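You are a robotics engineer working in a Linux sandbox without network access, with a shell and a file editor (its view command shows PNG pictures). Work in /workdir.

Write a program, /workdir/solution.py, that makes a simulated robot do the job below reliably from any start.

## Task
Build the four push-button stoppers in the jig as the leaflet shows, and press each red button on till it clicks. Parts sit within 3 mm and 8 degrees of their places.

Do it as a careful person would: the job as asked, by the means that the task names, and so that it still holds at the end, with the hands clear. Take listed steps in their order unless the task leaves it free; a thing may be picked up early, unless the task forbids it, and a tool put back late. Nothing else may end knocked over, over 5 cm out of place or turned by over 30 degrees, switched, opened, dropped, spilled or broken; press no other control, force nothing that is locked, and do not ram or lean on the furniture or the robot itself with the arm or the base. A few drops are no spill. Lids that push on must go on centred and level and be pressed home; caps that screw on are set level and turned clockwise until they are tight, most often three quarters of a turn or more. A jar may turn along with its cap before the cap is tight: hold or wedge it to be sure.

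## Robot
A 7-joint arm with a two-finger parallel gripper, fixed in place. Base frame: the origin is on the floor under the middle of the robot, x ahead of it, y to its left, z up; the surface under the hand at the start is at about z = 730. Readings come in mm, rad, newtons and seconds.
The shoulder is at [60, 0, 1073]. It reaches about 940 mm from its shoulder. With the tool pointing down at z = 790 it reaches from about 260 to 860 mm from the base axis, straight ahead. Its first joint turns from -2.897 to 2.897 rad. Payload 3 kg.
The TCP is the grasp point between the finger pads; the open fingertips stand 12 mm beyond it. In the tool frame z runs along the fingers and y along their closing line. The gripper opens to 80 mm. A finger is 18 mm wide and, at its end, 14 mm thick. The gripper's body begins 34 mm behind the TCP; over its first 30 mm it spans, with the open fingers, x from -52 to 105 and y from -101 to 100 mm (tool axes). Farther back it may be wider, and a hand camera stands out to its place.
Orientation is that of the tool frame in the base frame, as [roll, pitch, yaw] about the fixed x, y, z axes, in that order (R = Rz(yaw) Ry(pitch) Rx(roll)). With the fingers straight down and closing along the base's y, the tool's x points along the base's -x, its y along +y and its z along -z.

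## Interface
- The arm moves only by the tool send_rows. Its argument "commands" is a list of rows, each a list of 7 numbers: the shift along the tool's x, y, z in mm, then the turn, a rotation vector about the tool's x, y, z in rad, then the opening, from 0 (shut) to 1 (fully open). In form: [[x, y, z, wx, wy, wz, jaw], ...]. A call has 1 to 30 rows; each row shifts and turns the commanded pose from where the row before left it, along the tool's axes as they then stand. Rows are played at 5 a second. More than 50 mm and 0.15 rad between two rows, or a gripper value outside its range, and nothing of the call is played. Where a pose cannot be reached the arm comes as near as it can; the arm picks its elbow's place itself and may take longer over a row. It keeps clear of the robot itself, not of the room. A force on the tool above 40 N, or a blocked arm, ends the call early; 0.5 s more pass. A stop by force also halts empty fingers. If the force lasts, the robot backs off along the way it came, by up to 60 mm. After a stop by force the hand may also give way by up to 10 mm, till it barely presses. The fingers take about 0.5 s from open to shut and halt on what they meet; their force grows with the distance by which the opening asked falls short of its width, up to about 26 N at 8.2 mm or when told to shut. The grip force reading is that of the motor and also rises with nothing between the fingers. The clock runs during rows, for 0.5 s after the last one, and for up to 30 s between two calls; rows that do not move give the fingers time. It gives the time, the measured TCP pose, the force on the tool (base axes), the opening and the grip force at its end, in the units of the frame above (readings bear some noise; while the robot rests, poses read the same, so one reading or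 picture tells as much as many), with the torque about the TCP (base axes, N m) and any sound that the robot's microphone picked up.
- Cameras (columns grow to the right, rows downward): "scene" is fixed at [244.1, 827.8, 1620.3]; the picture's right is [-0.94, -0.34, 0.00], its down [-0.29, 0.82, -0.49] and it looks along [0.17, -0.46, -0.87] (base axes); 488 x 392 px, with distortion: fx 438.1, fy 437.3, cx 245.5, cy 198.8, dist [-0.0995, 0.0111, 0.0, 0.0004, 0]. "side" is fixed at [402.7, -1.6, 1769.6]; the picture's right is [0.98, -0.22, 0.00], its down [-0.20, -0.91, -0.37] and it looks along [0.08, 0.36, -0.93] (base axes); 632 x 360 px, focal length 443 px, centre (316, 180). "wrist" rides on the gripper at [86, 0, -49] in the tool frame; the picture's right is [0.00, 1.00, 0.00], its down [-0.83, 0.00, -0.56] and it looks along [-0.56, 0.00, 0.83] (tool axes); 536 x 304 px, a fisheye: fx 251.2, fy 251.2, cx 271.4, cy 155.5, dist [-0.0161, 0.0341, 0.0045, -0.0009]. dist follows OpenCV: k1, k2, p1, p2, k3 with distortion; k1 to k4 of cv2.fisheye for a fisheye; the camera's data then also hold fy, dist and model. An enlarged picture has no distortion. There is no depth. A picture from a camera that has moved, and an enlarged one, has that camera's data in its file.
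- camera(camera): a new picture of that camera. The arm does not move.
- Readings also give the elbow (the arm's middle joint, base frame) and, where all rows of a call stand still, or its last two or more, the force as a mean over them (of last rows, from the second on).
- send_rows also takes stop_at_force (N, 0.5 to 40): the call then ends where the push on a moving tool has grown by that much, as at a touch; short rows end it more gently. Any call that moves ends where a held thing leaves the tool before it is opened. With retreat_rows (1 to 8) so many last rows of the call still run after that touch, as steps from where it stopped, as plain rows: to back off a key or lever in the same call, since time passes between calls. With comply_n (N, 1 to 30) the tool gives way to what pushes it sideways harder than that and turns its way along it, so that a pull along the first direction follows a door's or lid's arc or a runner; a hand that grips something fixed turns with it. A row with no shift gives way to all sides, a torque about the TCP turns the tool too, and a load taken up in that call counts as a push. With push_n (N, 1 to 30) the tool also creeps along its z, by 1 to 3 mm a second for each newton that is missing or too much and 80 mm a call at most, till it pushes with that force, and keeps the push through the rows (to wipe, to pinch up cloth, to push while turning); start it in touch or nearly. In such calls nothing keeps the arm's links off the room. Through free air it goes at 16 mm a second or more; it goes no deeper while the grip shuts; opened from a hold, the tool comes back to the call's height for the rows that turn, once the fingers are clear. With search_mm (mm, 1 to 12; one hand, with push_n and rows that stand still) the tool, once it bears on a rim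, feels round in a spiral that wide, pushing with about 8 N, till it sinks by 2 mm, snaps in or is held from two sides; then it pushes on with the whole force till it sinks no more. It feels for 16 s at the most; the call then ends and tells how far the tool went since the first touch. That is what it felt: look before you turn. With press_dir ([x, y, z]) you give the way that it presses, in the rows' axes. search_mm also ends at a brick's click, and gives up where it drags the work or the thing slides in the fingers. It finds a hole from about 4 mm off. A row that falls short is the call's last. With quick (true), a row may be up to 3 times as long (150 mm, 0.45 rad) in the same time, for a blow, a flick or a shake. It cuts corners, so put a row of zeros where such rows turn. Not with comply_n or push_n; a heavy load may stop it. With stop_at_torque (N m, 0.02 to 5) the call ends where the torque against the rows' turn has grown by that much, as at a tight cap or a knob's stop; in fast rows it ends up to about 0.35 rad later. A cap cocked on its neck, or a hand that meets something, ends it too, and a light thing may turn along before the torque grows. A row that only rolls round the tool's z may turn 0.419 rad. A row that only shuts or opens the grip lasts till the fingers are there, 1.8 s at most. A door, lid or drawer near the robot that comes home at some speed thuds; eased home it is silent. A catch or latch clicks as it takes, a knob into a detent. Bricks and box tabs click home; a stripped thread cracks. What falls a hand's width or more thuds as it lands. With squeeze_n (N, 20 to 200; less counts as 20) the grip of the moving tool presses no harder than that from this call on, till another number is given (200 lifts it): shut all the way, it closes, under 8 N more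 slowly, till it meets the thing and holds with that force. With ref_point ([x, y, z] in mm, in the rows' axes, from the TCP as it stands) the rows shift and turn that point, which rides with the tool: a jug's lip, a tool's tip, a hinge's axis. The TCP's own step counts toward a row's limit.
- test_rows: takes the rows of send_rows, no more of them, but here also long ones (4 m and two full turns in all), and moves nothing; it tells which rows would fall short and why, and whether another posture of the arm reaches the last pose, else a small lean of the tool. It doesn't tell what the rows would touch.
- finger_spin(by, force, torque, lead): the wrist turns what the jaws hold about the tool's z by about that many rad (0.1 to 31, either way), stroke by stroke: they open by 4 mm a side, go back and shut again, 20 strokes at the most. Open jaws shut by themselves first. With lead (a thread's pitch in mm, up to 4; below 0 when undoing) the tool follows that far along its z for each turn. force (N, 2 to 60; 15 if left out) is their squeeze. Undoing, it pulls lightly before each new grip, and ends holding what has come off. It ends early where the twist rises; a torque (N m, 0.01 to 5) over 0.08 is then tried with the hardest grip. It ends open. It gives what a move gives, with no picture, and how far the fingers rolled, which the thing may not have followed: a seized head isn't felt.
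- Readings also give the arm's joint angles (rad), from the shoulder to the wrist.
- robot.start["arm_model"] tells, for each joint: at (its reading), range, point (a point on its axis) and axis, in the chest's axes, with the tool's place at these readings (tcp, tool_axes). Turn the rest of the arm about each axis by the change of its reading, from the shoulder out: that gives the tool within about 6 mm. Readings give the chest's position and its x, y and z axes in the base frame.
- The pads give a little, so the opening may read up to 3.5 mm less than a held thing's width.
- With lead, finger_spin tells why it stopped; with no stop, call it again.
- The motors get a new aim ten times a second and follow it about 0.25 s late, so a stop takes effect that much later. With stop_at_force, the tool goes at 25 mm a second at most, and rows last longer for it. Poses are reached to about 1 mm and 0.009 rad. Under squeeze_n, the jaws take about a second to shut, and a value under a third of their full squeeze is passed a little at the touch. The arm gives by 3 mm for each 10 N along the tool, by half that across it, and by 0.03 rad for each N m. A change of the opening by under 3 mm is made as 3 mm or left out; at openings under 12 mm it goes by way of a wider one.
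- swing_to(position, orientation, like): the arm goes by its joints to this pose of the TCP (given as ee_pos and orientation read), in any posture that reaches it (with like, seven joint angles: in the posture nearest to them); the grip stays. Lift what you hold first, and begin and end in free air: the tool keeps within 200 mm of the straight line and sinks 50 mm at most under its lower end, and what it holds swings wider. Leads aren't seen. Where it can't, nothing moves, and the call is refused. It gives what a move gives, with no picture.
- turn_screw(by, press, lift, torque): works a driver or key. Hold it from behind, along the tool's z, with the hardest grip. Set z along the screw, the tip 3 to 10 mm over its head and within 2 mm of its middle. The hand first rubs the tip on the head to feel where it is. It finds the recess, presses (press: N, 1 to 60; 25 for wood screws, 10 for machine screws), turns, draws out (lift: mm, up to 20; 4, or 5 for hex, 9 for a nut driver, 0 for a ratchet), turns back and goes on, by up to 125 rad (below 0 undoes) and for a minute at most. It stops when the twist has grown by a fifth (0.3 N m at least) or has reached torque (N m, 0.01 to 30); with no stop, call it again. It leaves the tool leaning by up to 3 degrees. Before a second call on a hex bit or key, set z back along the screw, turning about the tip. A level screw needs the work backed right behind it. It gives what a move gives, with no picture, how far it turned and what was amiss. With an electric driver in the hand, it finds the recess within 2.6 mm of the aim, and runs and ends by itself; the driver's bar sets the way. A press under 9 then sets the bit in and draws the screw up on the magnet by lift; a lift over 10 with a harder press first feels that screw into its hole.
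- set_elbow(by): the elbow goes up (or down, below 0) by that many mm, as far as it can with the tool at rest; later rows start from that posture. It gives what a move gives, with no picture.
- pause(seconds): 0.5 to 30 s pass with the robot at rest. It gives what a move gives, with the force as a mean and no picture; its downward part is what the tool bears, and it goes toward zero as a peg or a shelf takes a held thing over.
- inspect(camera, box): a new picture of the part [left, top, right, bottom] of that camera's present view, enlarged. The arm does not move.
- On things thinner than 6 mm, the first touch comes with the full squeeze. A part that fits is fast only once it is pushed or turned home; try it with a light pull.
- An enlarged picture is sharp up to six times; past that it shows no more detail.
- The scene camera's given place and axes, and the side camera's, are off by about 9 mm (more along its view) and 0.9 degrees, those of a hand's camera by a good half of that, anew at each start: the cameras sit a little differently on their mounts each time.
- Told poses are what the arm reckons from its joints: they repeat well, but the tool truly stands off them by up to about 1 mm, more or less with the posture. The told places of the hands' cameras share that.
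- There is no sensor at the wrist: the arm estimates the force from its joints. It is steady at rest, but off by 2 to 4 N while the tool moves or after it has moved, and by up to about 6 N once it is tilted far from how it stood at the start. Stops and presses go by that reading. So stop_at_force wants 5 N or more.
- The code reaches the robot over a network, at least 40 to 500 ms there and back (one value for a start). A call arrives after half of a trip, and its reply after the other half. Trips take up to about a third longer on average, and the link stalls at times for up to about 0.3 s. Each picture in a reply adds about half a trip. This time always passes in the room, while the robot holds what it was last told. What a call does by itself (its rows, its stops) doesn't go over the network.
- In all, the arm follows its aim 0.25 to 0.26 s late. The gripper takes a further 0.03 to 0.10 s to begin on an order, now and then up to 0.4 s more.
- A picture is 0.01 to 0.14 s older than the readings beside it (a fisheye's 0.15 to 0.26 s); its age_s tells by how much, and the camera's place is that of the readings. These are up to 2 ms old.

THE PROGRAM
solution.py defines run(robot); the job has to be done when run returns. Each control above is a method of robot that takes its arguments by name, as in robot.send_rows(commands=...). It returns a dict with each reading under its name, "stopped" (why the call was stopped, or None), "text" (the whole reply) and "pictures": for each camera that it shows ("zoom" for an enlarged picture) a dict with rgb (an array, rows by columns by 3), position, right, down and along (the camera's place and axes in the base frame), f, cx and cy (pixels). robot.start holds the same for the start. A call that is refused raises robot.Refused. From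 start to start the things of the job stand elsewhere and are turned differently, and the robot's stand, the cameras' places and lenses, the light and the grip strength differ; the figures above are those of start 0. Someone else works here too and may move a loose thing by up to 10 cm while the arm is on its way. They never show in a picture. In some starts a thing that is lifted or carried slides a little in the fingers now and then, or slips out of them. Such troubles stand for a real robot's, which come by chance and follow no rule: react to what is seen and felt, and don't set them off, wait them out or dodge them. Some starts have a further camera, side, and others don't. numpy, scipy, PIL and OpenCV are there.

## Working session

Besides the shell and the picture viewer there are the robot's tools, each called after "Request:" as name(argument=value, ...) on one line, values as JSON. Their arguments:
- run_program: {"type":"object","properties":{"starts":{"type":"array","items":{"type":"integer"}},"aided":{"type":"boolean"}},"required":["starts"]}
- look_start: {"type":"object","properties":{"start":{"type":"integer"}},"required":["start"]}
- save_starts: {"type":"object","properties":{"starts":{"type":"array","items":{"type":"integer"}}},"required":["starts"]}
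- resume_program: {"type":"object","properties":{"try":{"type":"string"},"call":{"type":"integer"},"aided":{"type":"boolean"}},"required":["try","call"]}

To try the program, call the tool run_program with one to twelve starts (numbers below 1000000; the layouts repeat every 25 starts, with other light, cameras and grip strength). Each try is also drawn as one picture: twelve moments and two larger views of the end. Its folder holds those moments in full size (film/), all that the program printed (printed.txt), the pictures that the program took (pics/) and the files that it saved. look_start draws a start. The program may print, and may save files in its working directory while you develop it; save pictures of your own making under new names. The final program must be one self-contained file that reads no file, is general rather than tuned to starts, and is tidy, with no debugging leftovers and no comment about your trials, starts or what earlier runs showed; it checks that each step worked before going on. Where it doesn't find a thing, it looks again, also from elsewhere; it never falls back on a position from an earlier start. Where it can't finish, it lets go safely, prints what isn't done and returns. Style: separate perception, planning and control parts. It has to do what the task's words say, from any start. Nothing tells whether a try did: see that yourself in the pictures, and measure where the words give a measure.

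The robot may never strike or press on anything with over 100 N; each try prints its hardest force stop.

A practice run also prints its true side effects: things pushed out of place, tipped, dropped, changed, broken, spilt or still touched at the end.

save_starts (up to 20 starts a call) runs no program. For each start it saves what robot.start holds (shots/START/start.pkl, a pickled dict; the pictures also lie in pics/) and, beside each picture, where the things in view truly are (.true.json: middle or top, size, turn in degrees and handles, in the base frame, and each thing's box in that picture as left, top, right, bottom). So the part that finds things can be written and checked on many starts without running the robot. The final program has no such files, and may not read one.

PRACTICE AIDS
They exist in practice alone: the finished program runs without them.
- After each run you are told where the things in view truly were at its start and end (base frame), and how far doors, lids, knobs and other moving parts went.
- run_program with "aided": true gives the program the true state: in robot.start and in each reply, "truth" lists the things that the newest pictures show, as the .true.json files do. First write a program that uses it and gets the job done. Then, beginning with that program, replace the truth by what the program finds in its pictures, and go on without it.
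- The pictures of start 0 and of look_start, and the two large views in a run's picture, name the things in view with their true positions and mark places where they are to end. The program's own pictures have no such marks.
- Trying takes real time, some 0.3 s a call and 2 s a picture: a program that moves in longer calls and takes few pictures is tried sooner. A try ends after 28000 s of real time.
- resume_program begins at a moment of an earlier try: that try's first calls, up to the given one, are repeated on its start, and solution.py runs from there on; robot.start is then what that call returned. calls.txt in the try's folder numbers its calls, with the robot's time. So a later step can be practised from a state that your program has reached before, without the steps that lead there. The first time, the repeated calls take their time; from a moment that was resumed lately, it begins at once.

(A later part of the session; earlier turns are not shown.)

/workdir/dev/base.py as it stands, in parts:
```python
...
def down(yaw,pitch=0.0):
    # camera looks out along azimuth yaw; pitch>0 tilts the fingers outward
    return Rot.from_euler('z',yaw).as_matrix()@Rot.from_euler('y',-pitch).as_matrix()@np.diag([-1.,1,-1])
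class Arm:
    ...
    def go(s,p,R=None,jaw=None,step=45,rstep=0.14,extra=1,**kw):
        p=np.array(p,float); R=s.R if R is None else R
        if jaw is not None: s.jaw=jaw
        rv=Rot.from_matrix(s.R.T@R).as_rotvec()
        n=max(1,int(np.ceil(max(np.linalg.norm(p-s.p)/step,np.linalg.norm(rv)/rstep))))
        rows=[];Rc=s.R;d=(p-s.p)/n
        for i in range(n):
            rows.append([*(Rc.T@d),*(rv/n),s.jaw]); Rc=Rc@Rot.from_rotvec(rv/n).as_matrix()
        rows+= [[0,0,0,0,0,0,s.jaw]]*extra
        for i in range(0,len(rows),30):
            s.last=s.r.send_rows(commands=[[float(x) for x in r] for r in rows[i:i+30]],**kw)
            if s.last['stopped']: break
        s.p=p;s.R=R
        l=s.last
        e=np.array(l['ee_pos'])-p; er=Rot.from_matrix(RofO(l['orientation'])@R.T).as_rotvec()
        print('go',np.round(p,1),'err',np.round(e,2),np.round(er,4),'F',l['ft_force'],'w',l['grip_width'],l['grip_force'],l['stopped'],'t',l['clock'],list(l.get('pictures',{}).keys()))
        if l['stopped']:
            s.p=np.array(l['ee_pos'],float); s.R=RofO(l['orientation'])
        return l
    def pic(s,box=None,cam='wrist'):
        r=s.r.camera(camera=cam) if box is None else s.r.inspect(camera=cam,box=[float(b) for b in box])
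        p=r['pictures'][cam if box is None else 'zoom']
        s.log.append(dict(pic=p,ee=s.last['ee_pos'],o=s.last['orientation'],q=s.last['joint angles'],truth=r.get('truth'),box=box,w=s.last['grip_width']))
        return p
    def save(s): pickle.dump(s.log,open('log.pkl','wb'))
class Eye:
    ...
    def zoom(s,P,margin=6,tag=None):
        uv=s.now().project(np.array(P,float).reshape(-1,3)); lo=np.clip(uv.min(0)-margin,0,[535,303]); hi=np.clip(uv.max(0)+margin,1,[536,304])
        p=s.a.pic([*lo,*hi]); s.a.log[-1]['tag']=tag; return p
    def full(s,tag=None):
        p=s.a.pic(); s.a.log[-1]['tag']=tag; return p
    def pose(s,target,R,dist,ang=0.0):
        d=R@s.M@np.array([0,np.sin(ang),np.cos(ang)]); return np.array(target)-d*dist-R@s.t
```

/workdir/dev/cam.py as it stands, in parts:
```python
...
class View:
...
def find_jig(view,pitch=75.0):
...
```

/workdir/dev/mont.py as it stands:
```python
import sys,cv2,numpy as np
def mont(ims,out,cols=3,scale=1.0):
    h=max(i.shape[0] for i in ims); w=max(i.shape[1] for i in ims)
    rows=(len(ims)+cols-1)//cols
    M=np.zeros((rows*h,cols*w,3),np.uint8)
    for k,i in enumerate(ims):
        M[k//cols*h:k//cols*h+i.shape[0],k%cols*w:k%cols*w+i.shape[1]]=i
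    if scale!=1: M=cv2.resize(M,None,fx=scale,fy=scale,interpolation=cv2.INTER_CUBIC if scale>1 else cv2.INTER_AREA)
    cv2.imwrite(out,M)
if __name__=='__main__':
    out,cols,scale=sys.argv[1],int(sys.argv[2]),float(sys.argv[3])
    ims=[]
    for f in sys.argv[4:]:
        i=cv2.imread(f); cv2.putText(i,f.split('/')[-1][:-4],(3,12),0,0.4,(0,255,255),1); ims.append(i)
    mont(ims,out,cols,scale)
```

Request:
run_program(starts=[0,3])

```text
start 0: the program ran to its end; ended at 39 s after 36 calls; force stops 0; side effects: none; picture: runs/004_start0/film.png
truly, at the start (base frame, mm): valve stem middle [357.0, 590.0, 758.0], turned -42.0 degrees; valve seal middle [430.0, 669.0, 734.0], turned -120.0 degrees; cream stopper body middle [813.0, 130.0, 749.0], turned -165.0 degrees; button spring middle [258.0, 310.0, 737.0], turned -58.0 degrees; valve stem middle [296.0, 657.0, 758.0], turned 26.0 degrees; valve seal middle [459.0, 531.0, 734.0], turned -71.0 degrees; black stopper body middle [721.0, 66.0, 749.0], turned 72.0 degrees; button spring middle [664.0, 178.0, 737.0], turned -172.0 degrees; valve stem middle [444.0, 290.0, 758.0], turned 174.0 degrees; valve seal middle [198.0, 479.0, 734.0], turned 156.0 degrees; black stopper body middle [632.0, 339.0, 749.0], turned 25.0 degrees; button spring middle [351.0, 342.0, 737.0], turned -41.0 degrees; valve stem middle [282.0, 424.0, 758.0], turned 54.0 degrees; valve seal middle [138.0, 543.0, 734.0], turned -73.0 degrees; cream stopper body middle [546.0, 62.0, 749.0], turned 38.0 degrees; button spring middle [464.0, 105.0, 737.0], turned 72.0 degrees
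truly, at the end (base frame, mm): valve stem middle [357.0, 590.0, 758.0], turned -42.0 degrees; valve seal middle [430.0, 669.0, 734.0], turned -120.0 degrees; cream stopper body middle [813.0, 130.0, 749.0], turned -165.0 degrees; button spring middle [258.0, 310.0, 737.0], turned -58.0 degrees; valve stem middle [296.0, 657.0, 758.0], turned 26.0 degrees; valve seal middle [459.0, 531.0, 734.0], turned -71.0 degrees; black stopper body middle [721.0, 66.0, 749.0], turned 72.0 degrees; button spring middle [664.0, 178.0, 737.0], turned -172.0 degrees; valve stem middle [444.0, 290.0, 758.0], turned 174.0 degrees; valve seal middle [198.0, 479.0, 734.0], turned 156.0 degrees; black stopper body middle [632.0, 339.0, 749.0], turned 25.0 degrees; button spring middle [351.0, 342.0, 737.0], turned -41.0 degrees; valve stem middle [282.0, 424.0, 758.0], turned 54.0 degrees; valve seal middle [138.0, 543.0, 734.0], turned -73.0 degrees; cream stopper body middle [546.0, 62.0, 749.0], turned 38.0 degrees; button spring middle [464.0, 105.0, 737.0], turned 72.0 degrees
go [ 162.2  369.9 1050. ] err [ 0.  -0.3  0.2] [0. 0. 0.] F [-0.1, 1.6, -0.3] w 79.9 0.0 None t 1.3 []
go [ 400.9  268.3 1023.8] err [ 0.38 -0.66 -0.17] [-0.0033  0.001  -0.0021] F [-0.6, 1.5, 0.8] w 79.9 0.0 None t 3.4 []
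go [ 166.8  470.6 1000. ] err [-0.02 -0.19 -0.1 ] [0.0004 0.0004 0.0008] F [0.7, 2.1, -1.0] w 79.9 0.1 None t 5.9 []
go [ 380.9  260.4 1000. ] err [ 0.27 -0.85 -0.2 ] [0.0011 0.0011 0.0008] F [-0.7, 3.4, 0.4] w 79.9 0.0 None t 8.8 []
go [ 595.    50.3 1000. ] err [ 0.16 -1.31  0.1 ] [0.0011 0.0011 0.0008] F [-1.0, 2.5, 1.1] w 79.9 0.1 None t 11.8 []
go [ 440.9  321.3 1095.8] err [-0.03 -0.36  0.57] [ 0.0028 -0.002  -0.0009] F [1.0, 2.1, -0.9] w 79.9 0.1 None t 14.9 []
go [395.5 274.9 889.1] err [-0.17 -0.53  0.17] [ 0.0039 -0.0031  0.0001] F [-0.4, 1.2, 0.0] w 79.9 0.1 None t 17.8 []
go [444.1 324.4 908. ] err [ 0.74  0.25 -0.1 ] [-0.0011 -0.0011 -0.0002] F [-1.0, 2.8, 0.5] w 79.9 0.1 None t 19.7 []
go [506.8 388.4 935.8] err [ 0.49 -0.88 -0.26] [-0.002  -0.      0.0006] F [-1.5, 2.0, 1.8] w 79.9 0.1 None t 21.8 []
go [521.8 293.1 941.1] err [ 0.69  0.33 -0.18] [-0.0043 -0.0003 -0.0009] F [-1.1, 2.0, 1.1] w 79.9 0.0 None t 25.1 []
go [410.7 401.5 941.1] err [ 0.77  0.3  -0.48] [-0.0002 -0.0043 -0.0016] F [1.0, 1.2, 1.1] w 79.9 0.1 None t 30.0 []
go [471.6 352.5 850.1] err [ 0.97 -0.04  0.38] [-0.0018 -0.0004  0.0008] F [1.2, 1.6, 1.3] w 79.9 0.1 None t 33.1 []
go [471.6 352.5 850.1] err [ 0.87 -0.04  0.38] [-0.0018 -0.0004  0.0008] F [1.1, 1.7, 1.3] w 79.9 0.1 None t 35.0 []
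go [471.6 352.5 850.1] err [ 0.87 -0.04  0.38] [-0.0018 -0.0004  0.0008] F [1.0, 1.6, 1.3] w 40.0 0.0 None t 37.0 []
go [471.6 352.5 850.1] err [ 0.87 -0.04  0.38] [-0.0018 -0.0004  0.0008] F [1.2, 1.6, 1.3] w 0.0 20.4 None t 39.1 []

start 3: the program ran to its end; ended at 41 s after 36 calls; force stops 0; side effects: none; picture: runs/004_start3/film.png
truly, at the start (base frame, mm): valve stem middle [445.0, -132.0, 758.0], turned -5.0 degrees; valve seal middle [524.0, -116.0, 734.0], turned 12.0 degrees; cream stopper body middle [712.0, -240.0, 749.0], turned 45.0 degrees; button spring middle [525.0, 44.0, 737.0], turned -37.0 degrees; valve stem middle [715.0, -125.0, 758.0], turned 72.0 degrees; valve seal middle [454.0, 45.0, 734.0], turned 45.0 degrees; black stopper body middle [419.0, -356.0, 749.0], turned 82.0 degrees; button spring middle [489.0, -402.0, 737.0], turned 100.0 degrees; valve stem middle [672.0, 71.0, 758.0], turned 32.0 degrees; valve seal middle [502.0, -243.0, 734.0], turned 161.0 degrees; black stopper body middle [506.0, -605.0, 749.0], turned -64.0 degrees; button spring middle [710.0, -304.0, 737.0], turned -55.0 degrees; valve stem middle [699.0, 174.0, 758.0], turned 53.0 degrees; valve seal middle [574.0, 119.0, 734.0], turned -83.0 degrees; cream stopper body middle [775.0, -530.0, 749.0], turned -72.0 degrees; button spring middle [500.0, -351.0, 737.0], turned 72.0 degrees
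truly, at the end (base frame, mm): valve stem middle [445.0, -132.0, 758.0], turned -5.0 degrees; valve seal middle [524.0, -116.0, 734.0], turned 12.0 degrees; cream stopper body middle [712.0, -240.0, 749.0], turned 45.0 degrees; button spring middle [525.0, 44.0, 737.0], turned -37.0 degrees; valve stem middle [715.0, -125.0, 758.0], turned 72.0 degrees; valve seal middle [454.0, 45.0, 734.0], turned 45.0 degrees; black stopper body middle [419.0, -356.0, 749.0], turned 82.0 degrees; button spring middle [489.0, -402.0, 737.0], turned 100.0 degrees; valve stem middle [672.0, 71.0, 758.0], turned 32.0 degrees; valve seal middle [502.0, -243.0, 734.0], turned 161.0 degrees; black stopper body middle [506.0, -605.0, 749.0], turned -64.0 degrees; button spring middle [710.0, -304.0, 737.0], turned -55.0 degrees; valve stem middle [699.0, 174.0, 758.0], turned 53.0 degrees; valve seal middle [574.0, 119.0, 734.0], turned -83.0 degrees; cream stopper body middle [775.0, -530.0, 749.0], turned -72.0 degrees; button spring middle [500.0, -351.0, 737.0], turned 72.0 degrees
go [ 537.3   19.4 1050. ] err [ 0.2 -0.1  0.1] [0. 0. 0.] F [-0.6, -0.4, 1.5] w 80.0 0.1 None t 1.1 []
go [ 468.4 -227.5 1023.7] err [ 0.2   0.   -0.04] [ 0.0036 -0.002  -0.0049] F [1.5, 0.4, 1.8] w 80.0 0.1 None t 3.3 []
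go [ 450.5   65.4 1000. ] err [-0.36  0.25 -0.5 ] [ 0.0016 -0.002  -0.0029] F [1.1, -0.7, 1.3] w 80.0 0.1 None t 6.0 []
go [ 454.5 -234.5 1000. ] err [-0.01 -0.37 -0.8 ] [ 0.0016 -0.002  -0.0029] F [0.6, 2.3, 0.9] w 80.0 0.0 None t 9.3 []
go [ 458.6 -534.5 1000. ] err [ 0.03 -0.6  -0.9 ] [ 0.0016 -0.002  -0.0009] F [1.9, 0.9, 1.4] w 80.0 0.0 None t 12.4 []
go [ 539.7 -234.1 1095.6] err [ 0.43 -0.85 -0.04] [ 0.0003  0.0016 -0.0027] F [0.3, -0.2, 1.1] w 80.0 0.0 None t 15.8 []
go [ 474.8 -234.6  889.1] err [-0.32  0.14 -0.55] [-0.0015 -0.002  -0.0035] F [-0.6, 0.0, -0.8] w 80.0 0.0 None t 18.4 []
go [ 544.2 -233.7  908. ] err [ 0.12 -0.34 -0.21] [-0.0016 -0.002  -0.0009] F [1.3, -0.2, 0.6] w 80.0 0.0 None t 20.4 []
go [ 633.8 -232.5  935.9] err [-0.48  0.29 -0.38] [-0.0023  0.0024  0.0014] F [-0.1, 1.2, 0.8] w 80.0 0.0 None t 22.6 []
go [ 577.6 -310.9  941.1] err [ 0.07 -0.44 -0.48] [-0.0031 -0.0027 -0.0016] F [0.9, 0.0, 1.9] w 80.0 0.1 None t 26.0 []
go [ 574.7 -155.2  941.1] err [ 0.48 -0.1  -0.18] [ 0.0022  0.0025 -0.0034] F [0.0, 0.1, 1.9] w 80.0 0.0 None t 31.1 []
go [ 583.6 -233.   850.2] err [-0.17  0.29 -0.75] [ 0.0036  0.002  -0.0009] F [-0.9, 1.6, 0.5] w 80.0 0.1 None t 34.2 []
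go [ 583.6 -233.   850.2] err [-0.27  0.19 -0.75] [ 0.0036  0.002  -0.0009] F [-0.8, 1.6, 0.5] w 80.0 0.1 None t 36.2 []
go [ 583.6 -233.   850.2] err [-0.27  0.19 -0.75] [ 0.0036  0.002  -0.0009] F [-0.9, 1.6, 0.5] w 40.0 0.0 None t 38.4 []
go [ 583.6 -233.   850.2] err [-0.27  0.19 -0.75] [ 0.0036  0.002  -0.0009] F [-0.9, 1.6, 0.4] w 0.0 16.3 None t 40.7 []
```

```bash
cd /workdir; ls runs; cut -c1-200 runs/*_start3/printed.txt; python3 dev/mont.py /tmp/a.png 5 0.72 $(ls runs/005_start3/pics/*.png | grep -v 000_ )
```

```text
002_start0
003_start0
004_start0
004_start3
go [ 537.3   19.4 1050. ] err [ 0.2 -0.1  0.1] [0. 0. 0.] F [-0.6, -0.4, 1.5] w 80.0 0.1 None t 1.1 []
go [ 468.4 -227.5 1023.7] err [ 0.2   0.   -0.04] [ 0.0036 -0.002  -0.0049] F [1.5, 0.4, 1.8] w 80.0 0.1 None t 3.3 []
go [ 450.5   65.4 1000. ] err [-0.36  0.25 -0.5 ] [ 0.0016 -0.002  -0.0029] F [1.1, -0.7, 1.3] w 80.0 0.1 None t 6.0 []
go [ 454.5 -234.5 1000. ] err [-0.01 -0.37 -0.8 ] [ 0.0016 -0.002  -0.0029] F [0.6, 2.3, 0.9] w 80.0 0.0 None t 9.3 []
go [ 458.6 -534.5 1000. ] err [ 0.03 -0.6  -0.9 ] [ 0.0016 -0.002  -0.0009] F [1.9, 0.9, 1.4] w 80.0 0.0 None t 12.4 []
go [ 539.7 -234.1 1095.6] err [ 0.43 -0.85 -0.04] [ 0.0003  0.0016 -0.0027] F [0.3, -0.2, 1.1] w 80.0 0.0 None t 15.8 []
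go [ 474.8 -234.6  889.1] err [-0.32  0.14 -0.55] [-0.0015 -0.002  -0.0035] F [-0.6, 0.0, -0.8] w 80.0 0.0 None t 18.4 []
go [ 544.2 -233.7  908. ] err [ 0.12 -0.34 -0.21] [-0.0016 -0.002  -0.0009] F [1.3, -0.2, 0.6] w 80.0 0.0 None t 20.4 []
go [ 633.8 -232.5  935.9] err [-0.48  0.29 -0.38] [-0.0023  0.0024  0.0014] F [-0.1, 1.2, 0.8] w 80.0 0.0 None t 22.6 []
go [ 577.6 -310.9  941.1] err [ 0.07 -0.44 -0.48] [-0.0031 -0.0027 -0.0016] F [0.9, 0.0, 1.9] w 80.0 0.1 None t 26.0 []
go [ 574.7 -155.2  941.1] err [ 0.48 -0.1  -0.18] [ 0.0022  0.0025 -0.0034] F [0.0, 0.1, 1.9] w 80.0 0.0 None t 31.1 []
go [ 583.6 -233.   850.2] err [-0.17  0.29 -0.75] [ 0.0036  0.002  -0.0009] F [-0.9, 1.6, 0.5] w 80.0 0.1 None t 34.2 []
go [ 583.6 -233.   850.2] err [-0.27  0.19 -0.75] [ 0.0036  0.002  -0.0009] F [-0.8, 1.6, 0.5] w 80.0 0.1 None t 36.2 []
go [ 583.6 -233.   850.2] err [-0.27  0.19 -0.75] [ 0.0036  0.002  -0.0009] F [-0.9, 1.6, 0.5] w 40.0 0.0 None t 38.4 []
go [ 583.6 -233.   850.2] err [-0.27  0.19 -0.75] [ 0.0036  0.002  -0.0009] F [-0.9, 1.6, 0.4] w 0.0 16.3 None t 40.7 []ls: cannot access 'runs/005_start3/pics/*.png': No such file or directory
Traceback (most recent call last):
  File "/workdir/dev/mont.py", line 15, in <module>
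    mont(ims,out,cols,scale)
    ~~~~^^^^^^^^^^^^^^^^^^^^
  File "/workdir/dev/mont.py", line 3, in mont
    h=max(i.shape[0] for i in ims); w=max(i.shape[1] for i in ims)
ValueError: max() iterable argument is empty
```

```bash
cd /workdir; python3 dev/mont.py /tmp/a.png 6 0.6 $(ls runs/004_start3/pics/*.png | grep -v 000_ )
```

```text
(no output)
```

View /tmp/a.png

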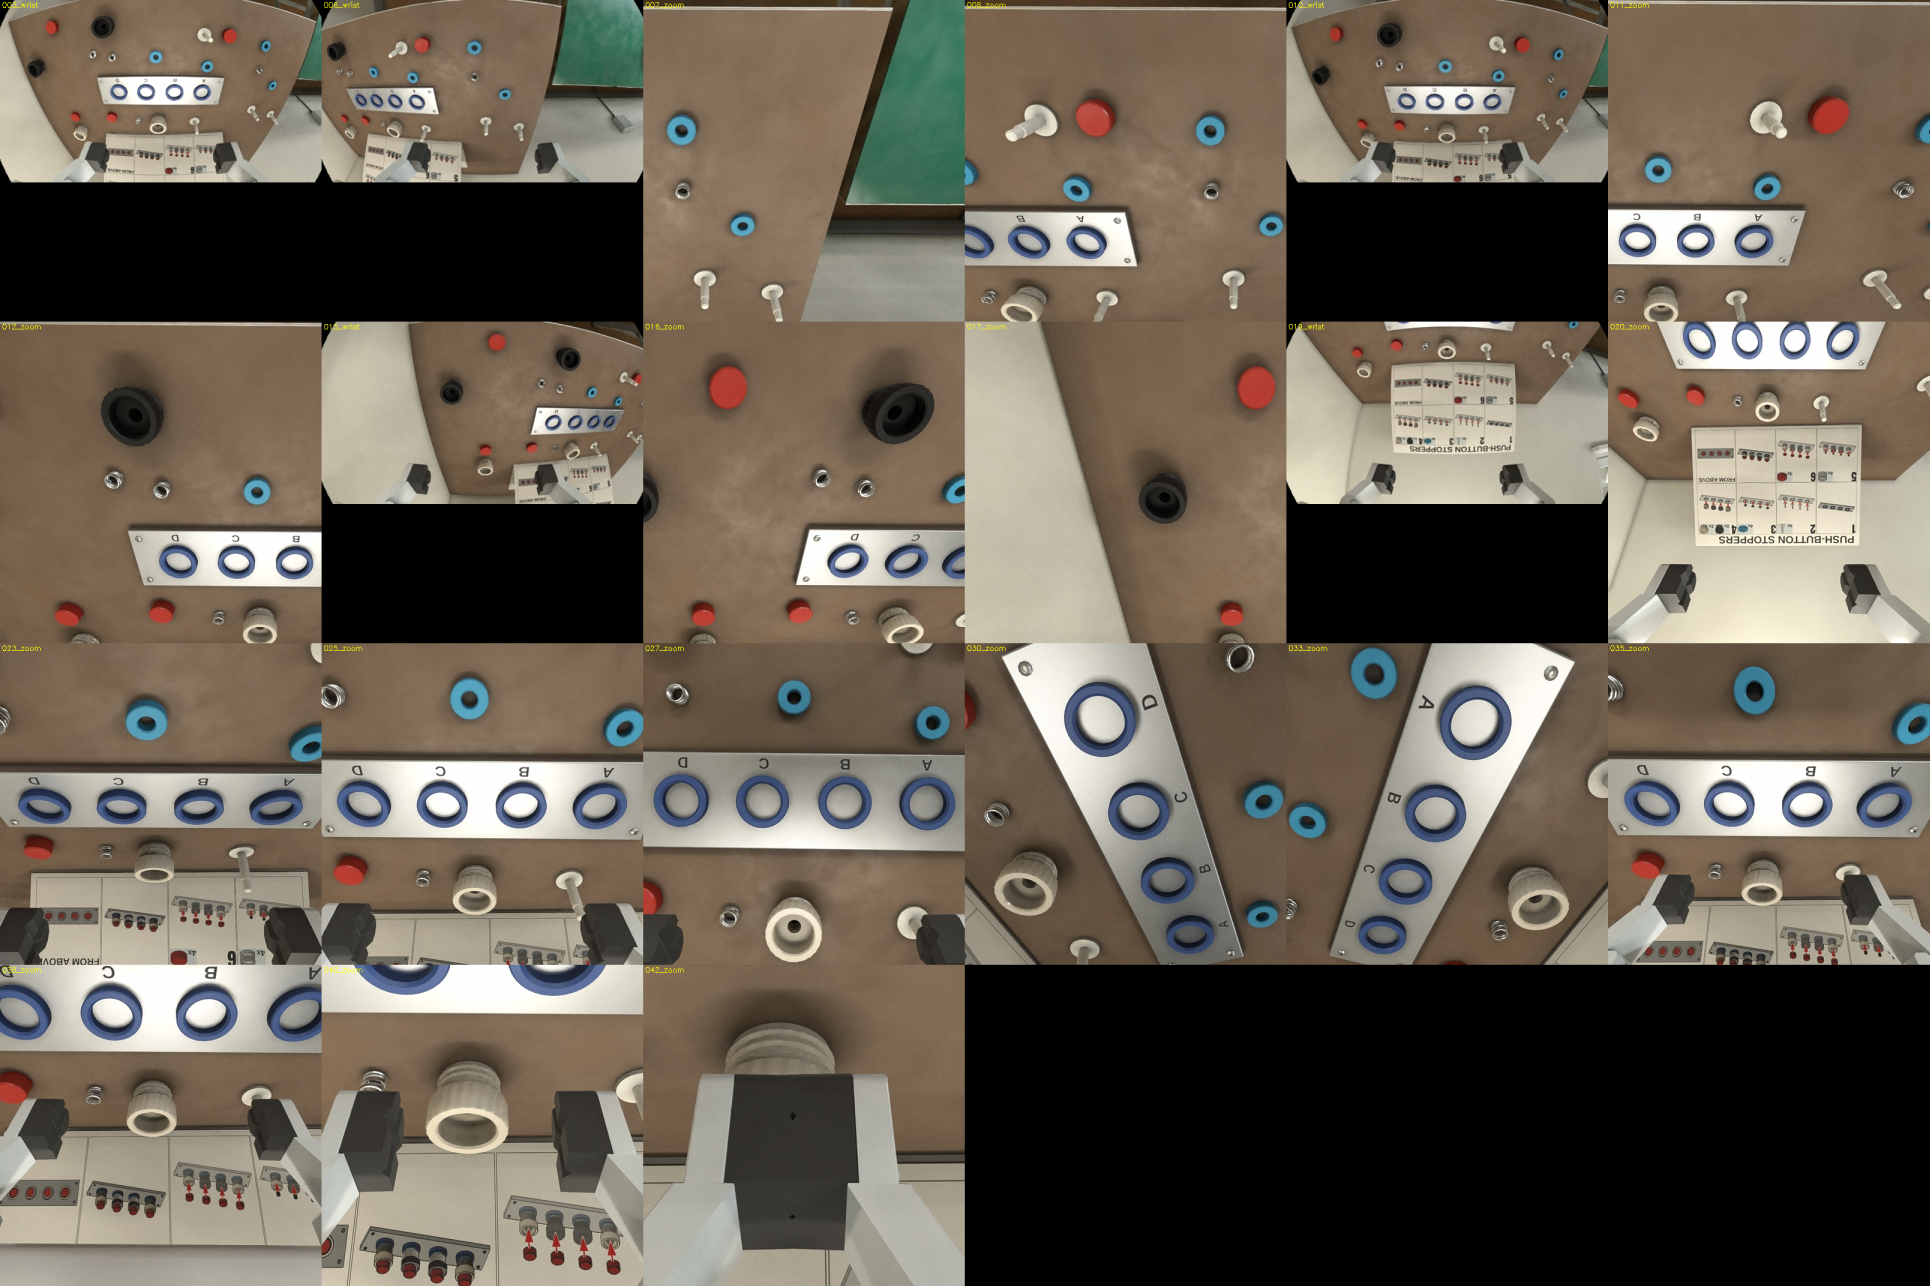

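```bash
cd /workdir; python3 - <<'E'
import pickle,numpy as np
L=pickle.load(open('runs/004_start3/log.pkl','rb'))
for l in L:
    p=l['pic']; print(l['tag'],None if l['box'] is None else np.round(l['box']),p['f'],p['cx'],p['cy'],p['rgb'].shape)
E
sed -i "s/        print('go',np.round(p,1),'err'/        print(file=LOG,*('go',np.round(p,1),'err'/; s/list(l.get('pictures',{}).keys()))/))/" dev/base.py; sed -i "2a LOG=open('log.txt','w')" dev/base.py; grep -n "print(" dev/base.py
```

```text
jig0 None 251.2 271.4 155.5 (304, 536, 3)
survey None 251.2 271.4 155.5 (304, 536, 3)
surveyz [254.  10. 419. 226.] 495.7 97.6 372.1 (536, 536, 3)
surveyz [122.  10. 287. 226.] 494.0 442.5 372.4 (536, 536, 3)
survey None 251.2 271.4 155.5 (304, 536, 3)
surveyz [254.  10. 420. 226.] 494.3 96.5 372.3 (536, 536, 3)
surveyz [122.  10. 288. 226.] 493.3 441.4 372.6 (536, 536, 3)
survey None 251.2 271.4 155.5 (304, 536, 3)
surveyz [255.  10. 420. 226.] 493.8 96.0 372.5 (536, 536, 3)
surveyz [122.  10. 288. 226.] 493.1 440.7 372.4 (536, 536, 3)
leaf None 251.2 271.4 155.5 (304, 536, 3)
leafz [110  10 430 280] 315.6 271.0 289.4 (536, 536, 3)
cal [142. 136. 401. 173.] 470.8 266.7 269.6 (536, 536, 3)
cal [137. 128. 407. 180.] 447.3 266.6 270.9 (536, 536, 3)
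cal [151. 127. 392. 185.] 510.0 267.3 266.3 (536, 536, 3)
cal [193.  30. 326. 235.] 589.4 300.9 334.6 (536, 536, 3)
cal [218.  29. 351. 235.] 587.8 232.2 335.8 (536, 536, 3)
cal [ 96. 122. 445. 187.] 319.8 270.1 269.3 (536, 536, 3)
fing [136 205 406 304] 390.5 268.8 81.4 (536, 536, 3)
fing [184. 205. 358. 304.] 645.0 269.3 -24.1 (536, 536, 3)
fing [231 205 311 304] 1117.9 269.8 -223.5 (536, 536, 3)
26:        print(file=LOG,*('go',np.round(p,1),'err',np.round(e,2),np.round(er,4),'F',l['ft_force'],'w',l['grip_width'],l['grip_force'],l['stopped'],'t',l['clock'],))
```

```bash
cd /workdir; cat dev/cam.py dev/base.py > solution.py; cat >> solution.py <<'E'
def run(robot):
    a=Arm(robot); e=Eye(a)
    Q=find_jig(View(robot.start['pictures']['scene']))[1]
    c=Q.mean(0); u=(Q[3]-Q[0]); u/=np.linalg.norm(u); n=np.array([-u[1],u[0]])
    if n@c<0: u,n=-u,-n
    az=np.arctan2(n[1],n[0])
    J=lambda uu,vv,z: np.array([*(c+uu*u+vv*n),z])
    a.go([*a.p[:2],1050]); 
    R=down(az); a.go(e.pose(J(0,0,742),R,400),R)
    p=e.full('jig0'); Q=find_jig(View(p))[1]; c=Q.mean(0)
    for uu in (-320,0,320):
        a.go(J(uu,-60,1040),down(az,np.radians(-8))); e.full('survey')
        for v0,v1 in ((-255,30),(0,300)):
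            e.zoom([J(uu+i*175,vv,730) for i in (-1,0,1) for vv in (v0,v1)],0,'surveyz')
    R=down(az,np.radians(28)); a.go(e.pose(J(0,220,860),R,450,-0.05),R); e.full('leaf'); 
    a.pic([110,40,430,250]); a.log[-1]['tag']='leafz'
    a.pic([150,60,290,220]); a.log[-1]['tag']='leafz2'
    box=[J(i*140,j*30,742) for i in (-1,1) for j in (-1,1)]
    for yaw,pit,D,ang in ((0,20,280,0),(0,0,260,0),(0,-30,280,0),(70,0,300,0),(-70,0,300,0),(0,0,190,0)):
        R=down(az+np.radians(yaw),np.radians(pit)); a.go(e.pose(J(0,0,742),R,D,ang),R,extra=2); e.zoom(box,4,'cal')
    for jaw in (1,0.5,0):
        a.go(a.p,jaw=jaw,extra=4); w=40+95*jaw; a.pic([271-w,205,271+w,304]); a.log[-1]['tag']='fing'
    a.save()
E
```

```text
(no output)
```

Request:
run_program(starts=[1,2,4,6,8,10])

```text
start 1: the program ran to its end; ended at 47 s after 37 calls; force stops 0; side effects: none; picture: runs/005_start1/film.png
truly, at the start (base frame, mm): valve stem middle [37.0, 462.0, 758.0], turned 79.0 degrees; valve seal middle [241.0, 621.0, 734.0], turned 9.0 degrees; cream stopper body middle [652.0, 44.0, 749.0], turned -7.0 degrees; button spring middle [96.0, 503.0, 737.0], turned 116.0 degrees; valve stem middle [238.0, 520.0, 758.0], turned -56.0 degrees; valve seal middle [310.0, 563.0, 734.0], turned 166.0 degrees; black stopper body middle [443.0, 30.0, 749.0], turned 60.0 degrees; button spring middle [350.0, 596.0, 737.0], turned -48.0 degrees; valve stem middle [182.0, 318.0, 758.0], turned -116.0 degrees; valve seal middle [470.0, 640.0, 734.0], turned 144.0 degrees; black stopper body middle [716.0, 144.0, 749.0], turned 76.0 degrees; button spring middle [376.0, 295.0, 737.0], turned 58.0 degrees; valve stem middle [288.0, 341.0, 758.0], turned -158.0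 degrees; valve seal middle [181.0, 591.0, 734.0], turned -118.0 degrees; cream stopper body middle [568.0, 124.0, 749.0], turned 47.0 degrees; button spring middle [287.0, 207.0, 737.0], turned -108.0 degrees
truly, at the end (base frame, mm): valve stem middle [37.0, 462.0, 758.0], turned 79.0 degrees; valve seal middle [241.0, 621.0, 734.0], turned 9.0 degrees; cream stopper body middle [652.0, 44.0, 749.0], turned -7.0 degrees; button spring middle [96.0, 503.0, 737.0], turned 116.0 degrees; valve stem middle [238.0, 520.0, 758.0], turned -56.0 degrees; valve seal middle [310.0, 563.0, 734.0], turned 166.0 degrees; black stopper body middle [443.0, 30.0, 749.0], turned 60.0 degrees; button spring middle [350.0, 596.0, 737.0], turned -48.0 degrees; valve stem middle [182.0, 318.0, 758.0], turned -116.0 degrees; valve seal middle [470.0, 640.0, 734.0], turned 144.0 degrees; black stopper body middle [716.0, 144.0, 749.0], turned 76.0 degrees; button spring middle [376.0, 295.0, 737.0], turned 58.0 degrees; valve stem middle [288.0, 341.0, 758.0], turned -158.0 degrees; valve seal middle [181.0, 591.0, 734.0], turned -118.0 degrees; cream stopper body middle [568.0, 124.0, 749.0], turned 47.0 degrees; button spring middle [287.0, 207.0, 737.0], turned -108.0 degrees

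start 2: the program ran to its end; ended at 38 s after 37 calls; force stops 0; side effects: none; picture: runs/005_start2/film.png
truly, at the start (base frame, mm): valve stem middle [311.0, 598.0, 758.0], turned 56.0 degrees; valve seal middle [302.0, 293.0, 734.0], turned -135.0 degrees; cream stopper body middle [679.0, 275.0, 749.0], turned -128.0 degrees; button spring middle [377.0, 587.0, 737.0], turned -92.0 degrees; valve stem middle [184.0, 466.0, 758.0], turned -135.0 degrees; valve seal middle [232.0, 351.0, 734.0], turned -95.0 degrees; black stopper body middle [460.0, 131.0, 749.0], turned -30.0 degrees; button spring middle [489.0, 222.0, 737.0], turned -130.0 degrees; valve stem middle [128.0, 446.0, 758.0], turned -69.0 degrees; valve seal middle [509.0, 449.0, 734.0], turned 101.0 degrees; black stopper body middle [378.0, 347.0, 749.0], turned 133.0 degrees; button spring middle [615.0, 356.0, 737.0], turned -123.0 degrees; valve stem middle [169.0, 590.0, 758.0], turned 106.0 degrees; valve seal middle [301.0, 399.0, 734.0], turned -27.0 degrees; cream stopper body middle [594.0, -23.0, 749.0], turned 43.0 degrees; push button middle [713.0, 217.0, 739.0], turned 31.0 degrees
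truly, at the end (base frame, mm): valve stem middle [311.0, 598.0, 758.0], turned 56.0 degrees; valve seal middle [302.0, 293.0, 734.0], turned -135.0 degrees; cream stopper body middle [679.0, 275.0, 749.0], turned -128.0 degrees; button spring middle [377.0, 587.0, 737.0], turned -92.0 degrees; valve stem middle [184.0, 466.0, 758.0], turned -135.0 degrees; valve seal middle [232.0, 351.0, 734.0], turned -95.0 degrees; black stopper body middle [460.0, 131.0, 749.0], turned -30.0 degrees; button spring middle [489.0, 222.0, 737.0], turned -130.0 degrees; valve stem middle [128.0, 446.0, 758.0], turned -69.0 degrees; valve seal middle [509.0, 449.0, 734.0], turned 101.0 degrees; black stopper body middle [378.0, 347.0, 749.0], turned 133.0 degrees; button spring middle [615.0, 356.0, 737.0], turned -123.0 degrees; valve stem middle [169.0, 590.0, 758.0], turned 106.0 degrees; valve seal middle [301.0, 399.0, 734.0], turned -27.0 degrees; cream stopper body middle [594.0, -23.0, 749.0], turned 43.0 degrees; button spring middle [636.0, 178.0, 737.0], turned 147.0 degrees

start 4: the program ran to its end; ended at 42 s after 37 calls; force stops 0; side effects: none; picture: runs/005_start4/film.png
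truly, at the start (base frame, mm): valve stem middle [399.0, 605.0, 758.0], turned 116.0 degrees; valve seal middle [194.0, 500.0, 734.0], turned -45.0 degrees; cream stopper body middle [757.0, 259.0, 749.0], turned 96.0 degrees; button spring middle [599.0, 210.0, 737.0], turned -113.0 degrees; valve stem middle [213.0, 566.0, 758.0], turned 28.0 degrees; valve seal middle [326.0, 539.0, 734.0], turned 134.0 degrees; black stopper body middle [417.0, 312.0, 749.0], turned 18.0 degrees; button spring middle [367.0, 353.0, 737.0], turned 165.0 degrees; valve stem middle [301.0, 663.0, 758.0], turned 151.0 degrees; valve seal middle [502.0, 634.0, 734.0], turned 22.0 degrees; black stopper body middle [882.0, 329.0, 749.0], turned 85.0 degrees; button spring middle [346.0, 588.0, 737.0], turned 41.0 degrees; valve stem middle [460.0, 411.0, 758.0], turned -121.0 degrees; valve seal middle [619.0, 536.0, 734.0], turned -45.0 degrees; cream stopper body middle [798.0, 145.0, 749.0], turned -135.0 degrees; button spring middle [416.0, 457.0, 737.0], turned 28.0 degrees
truly, at the end (base frame, mm): valve stem middle [399.0, 605.0, 758.0], turned 116.0 degrees; valve seal middle [194.0, 500.0, 734.0], turned -45.0 degrees; cream stopper body middle [757.0, 259.0, 749.0], turned 96.0 degrees; button spring middle [599.0, 210.0, 737.0], turned -113.0 degrees; valve stem middle [213.0, 566.0, 758.0], turned 28.0 degrees; valve seal middle [326.0, 539.0, 734.0], turned 134.0 degrees; black stopper body middle [417.0, 312.0, 749.0], turned 18.0 degrees; button spring middle [367.0, 353.0, 737.0], turned 165.0 degrees; valve stem middle [301.0, 663.0, 758.0], turned 151.0 degrees; valve seal middle [502.0, 634.0, 734.0], turned 22.0 degrees; black stopper body middle [882.0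, 329.0, 749.0], turned 85.0 degrees; button spring middle [346.0, 588.0, 737.0], turned 41.0 degrees; valve stem middle [460.0, 411.0, 758.0], turned -121.0 degrees; valve seal middle [619.0, 536.0, 734.0], turned -45.0 degrees; cream stopper body middle [798.0, 145.0, 749.0], turned -135.0 degrees; button spring middle [416.0, 457.0, 737.0], turned 28.0 degrees

start 6: the program ran to its end; ended at 42 s after 37 calls; force stops 0; side effects: none; picture: runs/005_start6/film.png
truly, at the start (base frame, mm): valve stem middle [191.0, 483.0, 758.0], turned -173.0 degrees; valve seal middle [327.0, 381.0, 734.0], turned 12.0 degrees; cream stopper body middle [552.0, 115.0, 749.0], turned 0.0 degrees; button spring middle [425.0, 275.0, 737.0], turned 115.0 degrees; valve stem middle [299.0, 612.0, 758.0], turned -167.0 degrees; valve seal middle [482.0, 224.0, 734.0], turned 45.0 degrees; black stopper body middle [893.0, 89.0, 749.0], turned -9.0 degrees; button spring middle [554.0, -5.0, 737.0], turned 48.0 degrees; valve stem middle [306.0, 533.0, 758.0], turned 45.0 degrees; valve seal middle [271.0, 414.0, 734.0], turned 42.0 degrees; black stopper body middle [857.0, 199.0, 749.0], turned -73.0 degrees; button spring middle [699.0, 208.0, 737.0], turned -103.0 degrees; valve stem middle [582.0, 401.0, 758.0], turned -12.0 degrees; valve seal middle [349.0, 267.0, 734.0], turned -174.0 degrees; cream stopper body middle [631.0, 355.0, 749.0], turned -144.0 degrees; button spring middle [674.0, 315.0, 737.0], turned -32.0 degrees
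truly, at the end (base frame, mm): valve stem middle [191.0, 483.0, 758.0], turned -173.0 degrees; valve seal middle [327.0, 381.0, 734.0], turned 12.0 degrees; cream stopper body middle [552.0, 115.0, 749.0], turned 0.0 degrees; button spring middle [425.0, 275.0, 737.0], turned 115.0 degrees; valve stem middle [299.0, 612.0, 758.0], turned -167.0 degrees; valve seal middle [482.0, 224.0, 734.0], turned 45.0 degrees; black stopper body middle [893.0, 89.0, 749.0], turned -9.0 degrees; button spring middle [554.0, -5.0, 737.0], turned 48.0 degrees; valve stem middle [306.0, 533.0, 758.0], turned 45.0 degrees; valve seal middle [271.0, 414.0, 734.0], turned 42.0 degrees; black stopper body middle [857.0, 199.0, 749.0], turned -73.0 degrees; button spring middle [699.0, 208.0, 737.0], turned -103.0 degrees; valve stem middle [582.0, 401.0, 758.0], turned -12.0 degrees; valve seal middle [349.0, 267.0, 734.0], turned -174.0 degrees; cream stopper body middle [631.0, 355.0, 749.0], turned -144.0 degrees; button spring middle [674.0, 315.0, 737.0], turned -32.0 degrees

start 8: the program ran to its end; ended at 51 s after 37 calls; force stops 0; side effects: none; picture: runs/005_start8/film.png
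truly, at the start (base frame, mm): valve stem middle [146.0, 524.0, 758.0], turned -48.0 degrees; valve seal middle [255.0, 237.0, 734.0], turned -12.0 degrees; cream stopper body middle [542.0, 37.0, 749.0], turned -128.0 degrees; button spring middle [325.0, 200.0, 737.0], turned -174.0 degrees; valve stem middle [553.0, 349.0, 758.0], turned 172.0 degrees; valve seal middle [513.0, 403.0, 734.0], turned 82.0 degrees; black stopper body middle [623.0, -49.0, 749.0], turned 86.0 degrees; button spring middle [369.0, 132.0, 737.0], turned -12.0 degrees; valve stem middle [245.0, 380.0, 758.0], turned 139.0 degrees; valve seal middle [286.0, 528.0, 734.0], turned -88.0 degrees; black stopper body middle [396.0, 275.0, 749.0], turned -146.0 degrees; button spring middle [152.0, 352.0, 737.0], turned -94.0 degrees; valve stem middle [282.0, 642.0, 758.0], turned 104.0 degrees; valve seal middle [688.0, 163.0, 734.0], turned -56.0 degrees; cream stopper body middle [766.0, 61.0, 749.0], turned -30.0 degrees; button spring middle [636.0, 305.0, 737.0], turned -67.0 degrees
truly, at the end (base frame, mm): valve stem middle [146.0, 524.0, 758.0], turned -48.0 degrees; valve seal middle [255.0, 237.0, 734.0], turned -12.0 degrees; cream stopper body middle [542.0, 37.0, 749.0], turned -128.0 degrees; button spring middle [325.0, 200.0, 737.0], turned -174.0 degrees; valve stem middle [553.0, 349.0, 758.0], turned 172.0 degrees; valve seal middle [513.0, 403.0, 734.0], turned 82.0 degrees; black stopper body middle [623.0, -49.0, 749.0], turned 86.0 degrees; button spring middle [369.0, 132.0, 737.0], turned -12.0 degrees; valve stem middle [245.0, 380.0, 758.0], turned 139.0 degrees; valve seal middle [286.0, 528.0, 734.0], turned -88.0 degrees; black stopper body middle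 [396.0, 275.0, 749.0], turned -146.0 degrees; button spring middle [152.0, 352.0, 737.0], turned -94.0 degrees; valve stem middle [282.0, 642.0, 758.0], turned 104.0 degrees; valve seal middle [688.0, 163.0, 734.0], turned -56.0 degrees; cream stopper body middle [766.0, 61.0, 749.0], turned -30.0 degrees; button spring middle [636.0, 305.0, 737.0], turned -67.0 degrees

start 10: the program ran to its end; ended at 38 s after 37 calls; force stops 0; side effects: none; picture: runs/005_start10/film.png
truly, at the start (base frame, mm): valve stem middle [260.0, 404.0, 758.0], turned -69.0 degrees; valve seal middle [159.0, 563.0, 734.0], turned -60.0 degrees; cream stopper body middle [671.0, 213.0, 749.0], turned -177.0 degrees; button spring middle [468.0, 218.0, 737.0], turned 136.0 degrees; valve stem middle [520.0, 506.0, 758.0], turned -45.0 degrees; valve seal middle [206.0, 476.0, 734.0], turned -73.0 degrees; black stopper body middle [908.0, 199.0, 749.0], turned 164.0 degrees; button spring middle [220.0, 542.0, 737.0], turned -107.0 degrees; valve stem middle [303.0, 621.0, 758.0], turned -120.0 degrees; valve seal middle [355.0, 389.0, 734.0], turned -140.0 degrees; black stopper body middle [744.0, 397.0, 749.0], turned 43.0 degrees; button spring middle [698.0, 132.0, 737.0], turned -7.0 degrees; valve stem middle [298.0, 534.0, 758.0], turned 145.0 degrees; valve seal middle [503.0, 279.0, 734.0], turned -63.0 degrees; cream stopper body middle [425.0, 378.0, 749.0], turned 49.0 degrees; button spring middle [344.0, 339.0, 737.0], turned 30.0 degrees
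truly, at the end (base frame, mm): valve stem middle [260.0, 404.0, 758.0], turned -69.0 degrees; valve seal middle [159.0, 563.0, 734.0], turned -60.0 degrees; cream stopper body middle [671.0, 213.0, 749.0], turned -177.0 degrees; button spring middle [468.0, 218.0, 737.0], turned 136.0 degrees; valve stem middle [520.0, 506.0, 758.0], turned -45.0 degrees; valve seal middle [206.0, 476.0, 734.0], turned -73.0 degrees; black stopper body middle [908.0, 199.0, 749.0], turned 164.0 degrees; button spring middle [220.0, 542.0, 737.0], turned -107.0 degrees; valve stem middle [303.0, 621.0, 758.0], turned -120.0 degrees; valve seal middle [355.0, 389.0, 734.0], turned -140.0 degrees; black stopper body middle [744.0, 397.0, 749.0], turned 43.0 degrees; button spring middle [698.0, 132.0, 737.0], turned -7.0 degrees; valve stem middle [298.0, 534.0, 758.0], turned 145.0 degrees; valve seal middle [503.0, 279.0, 734.0], turned -63.0 degrees; cream stopper body middle [425.0, 378.0, 749.0], turned 49.0 degrees; button spring middle [344.0, 339.0, 737.0], turned 30.0 degrees
```

```bash
cd /workdir; python3 - <<'E'
import sys; sys.path.insert(0,'dev')
import pickle,glob,numpy as np
from mont import mont
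ims=[]
for f in sorted(glob.glob('runs/005*/log.pkl')):
    L=pickle.load(open(f,'rb'))
    for t in ('leafz','leafz2'):
        ims+= [np.ascontiguousarray(l['pic']['rgb'][::-1,::-1,::-1]) for l in L if l['tag']==t]
mont(ims,'/tmp/a.png',4,0.9)
E
```

```text
(no output)
```

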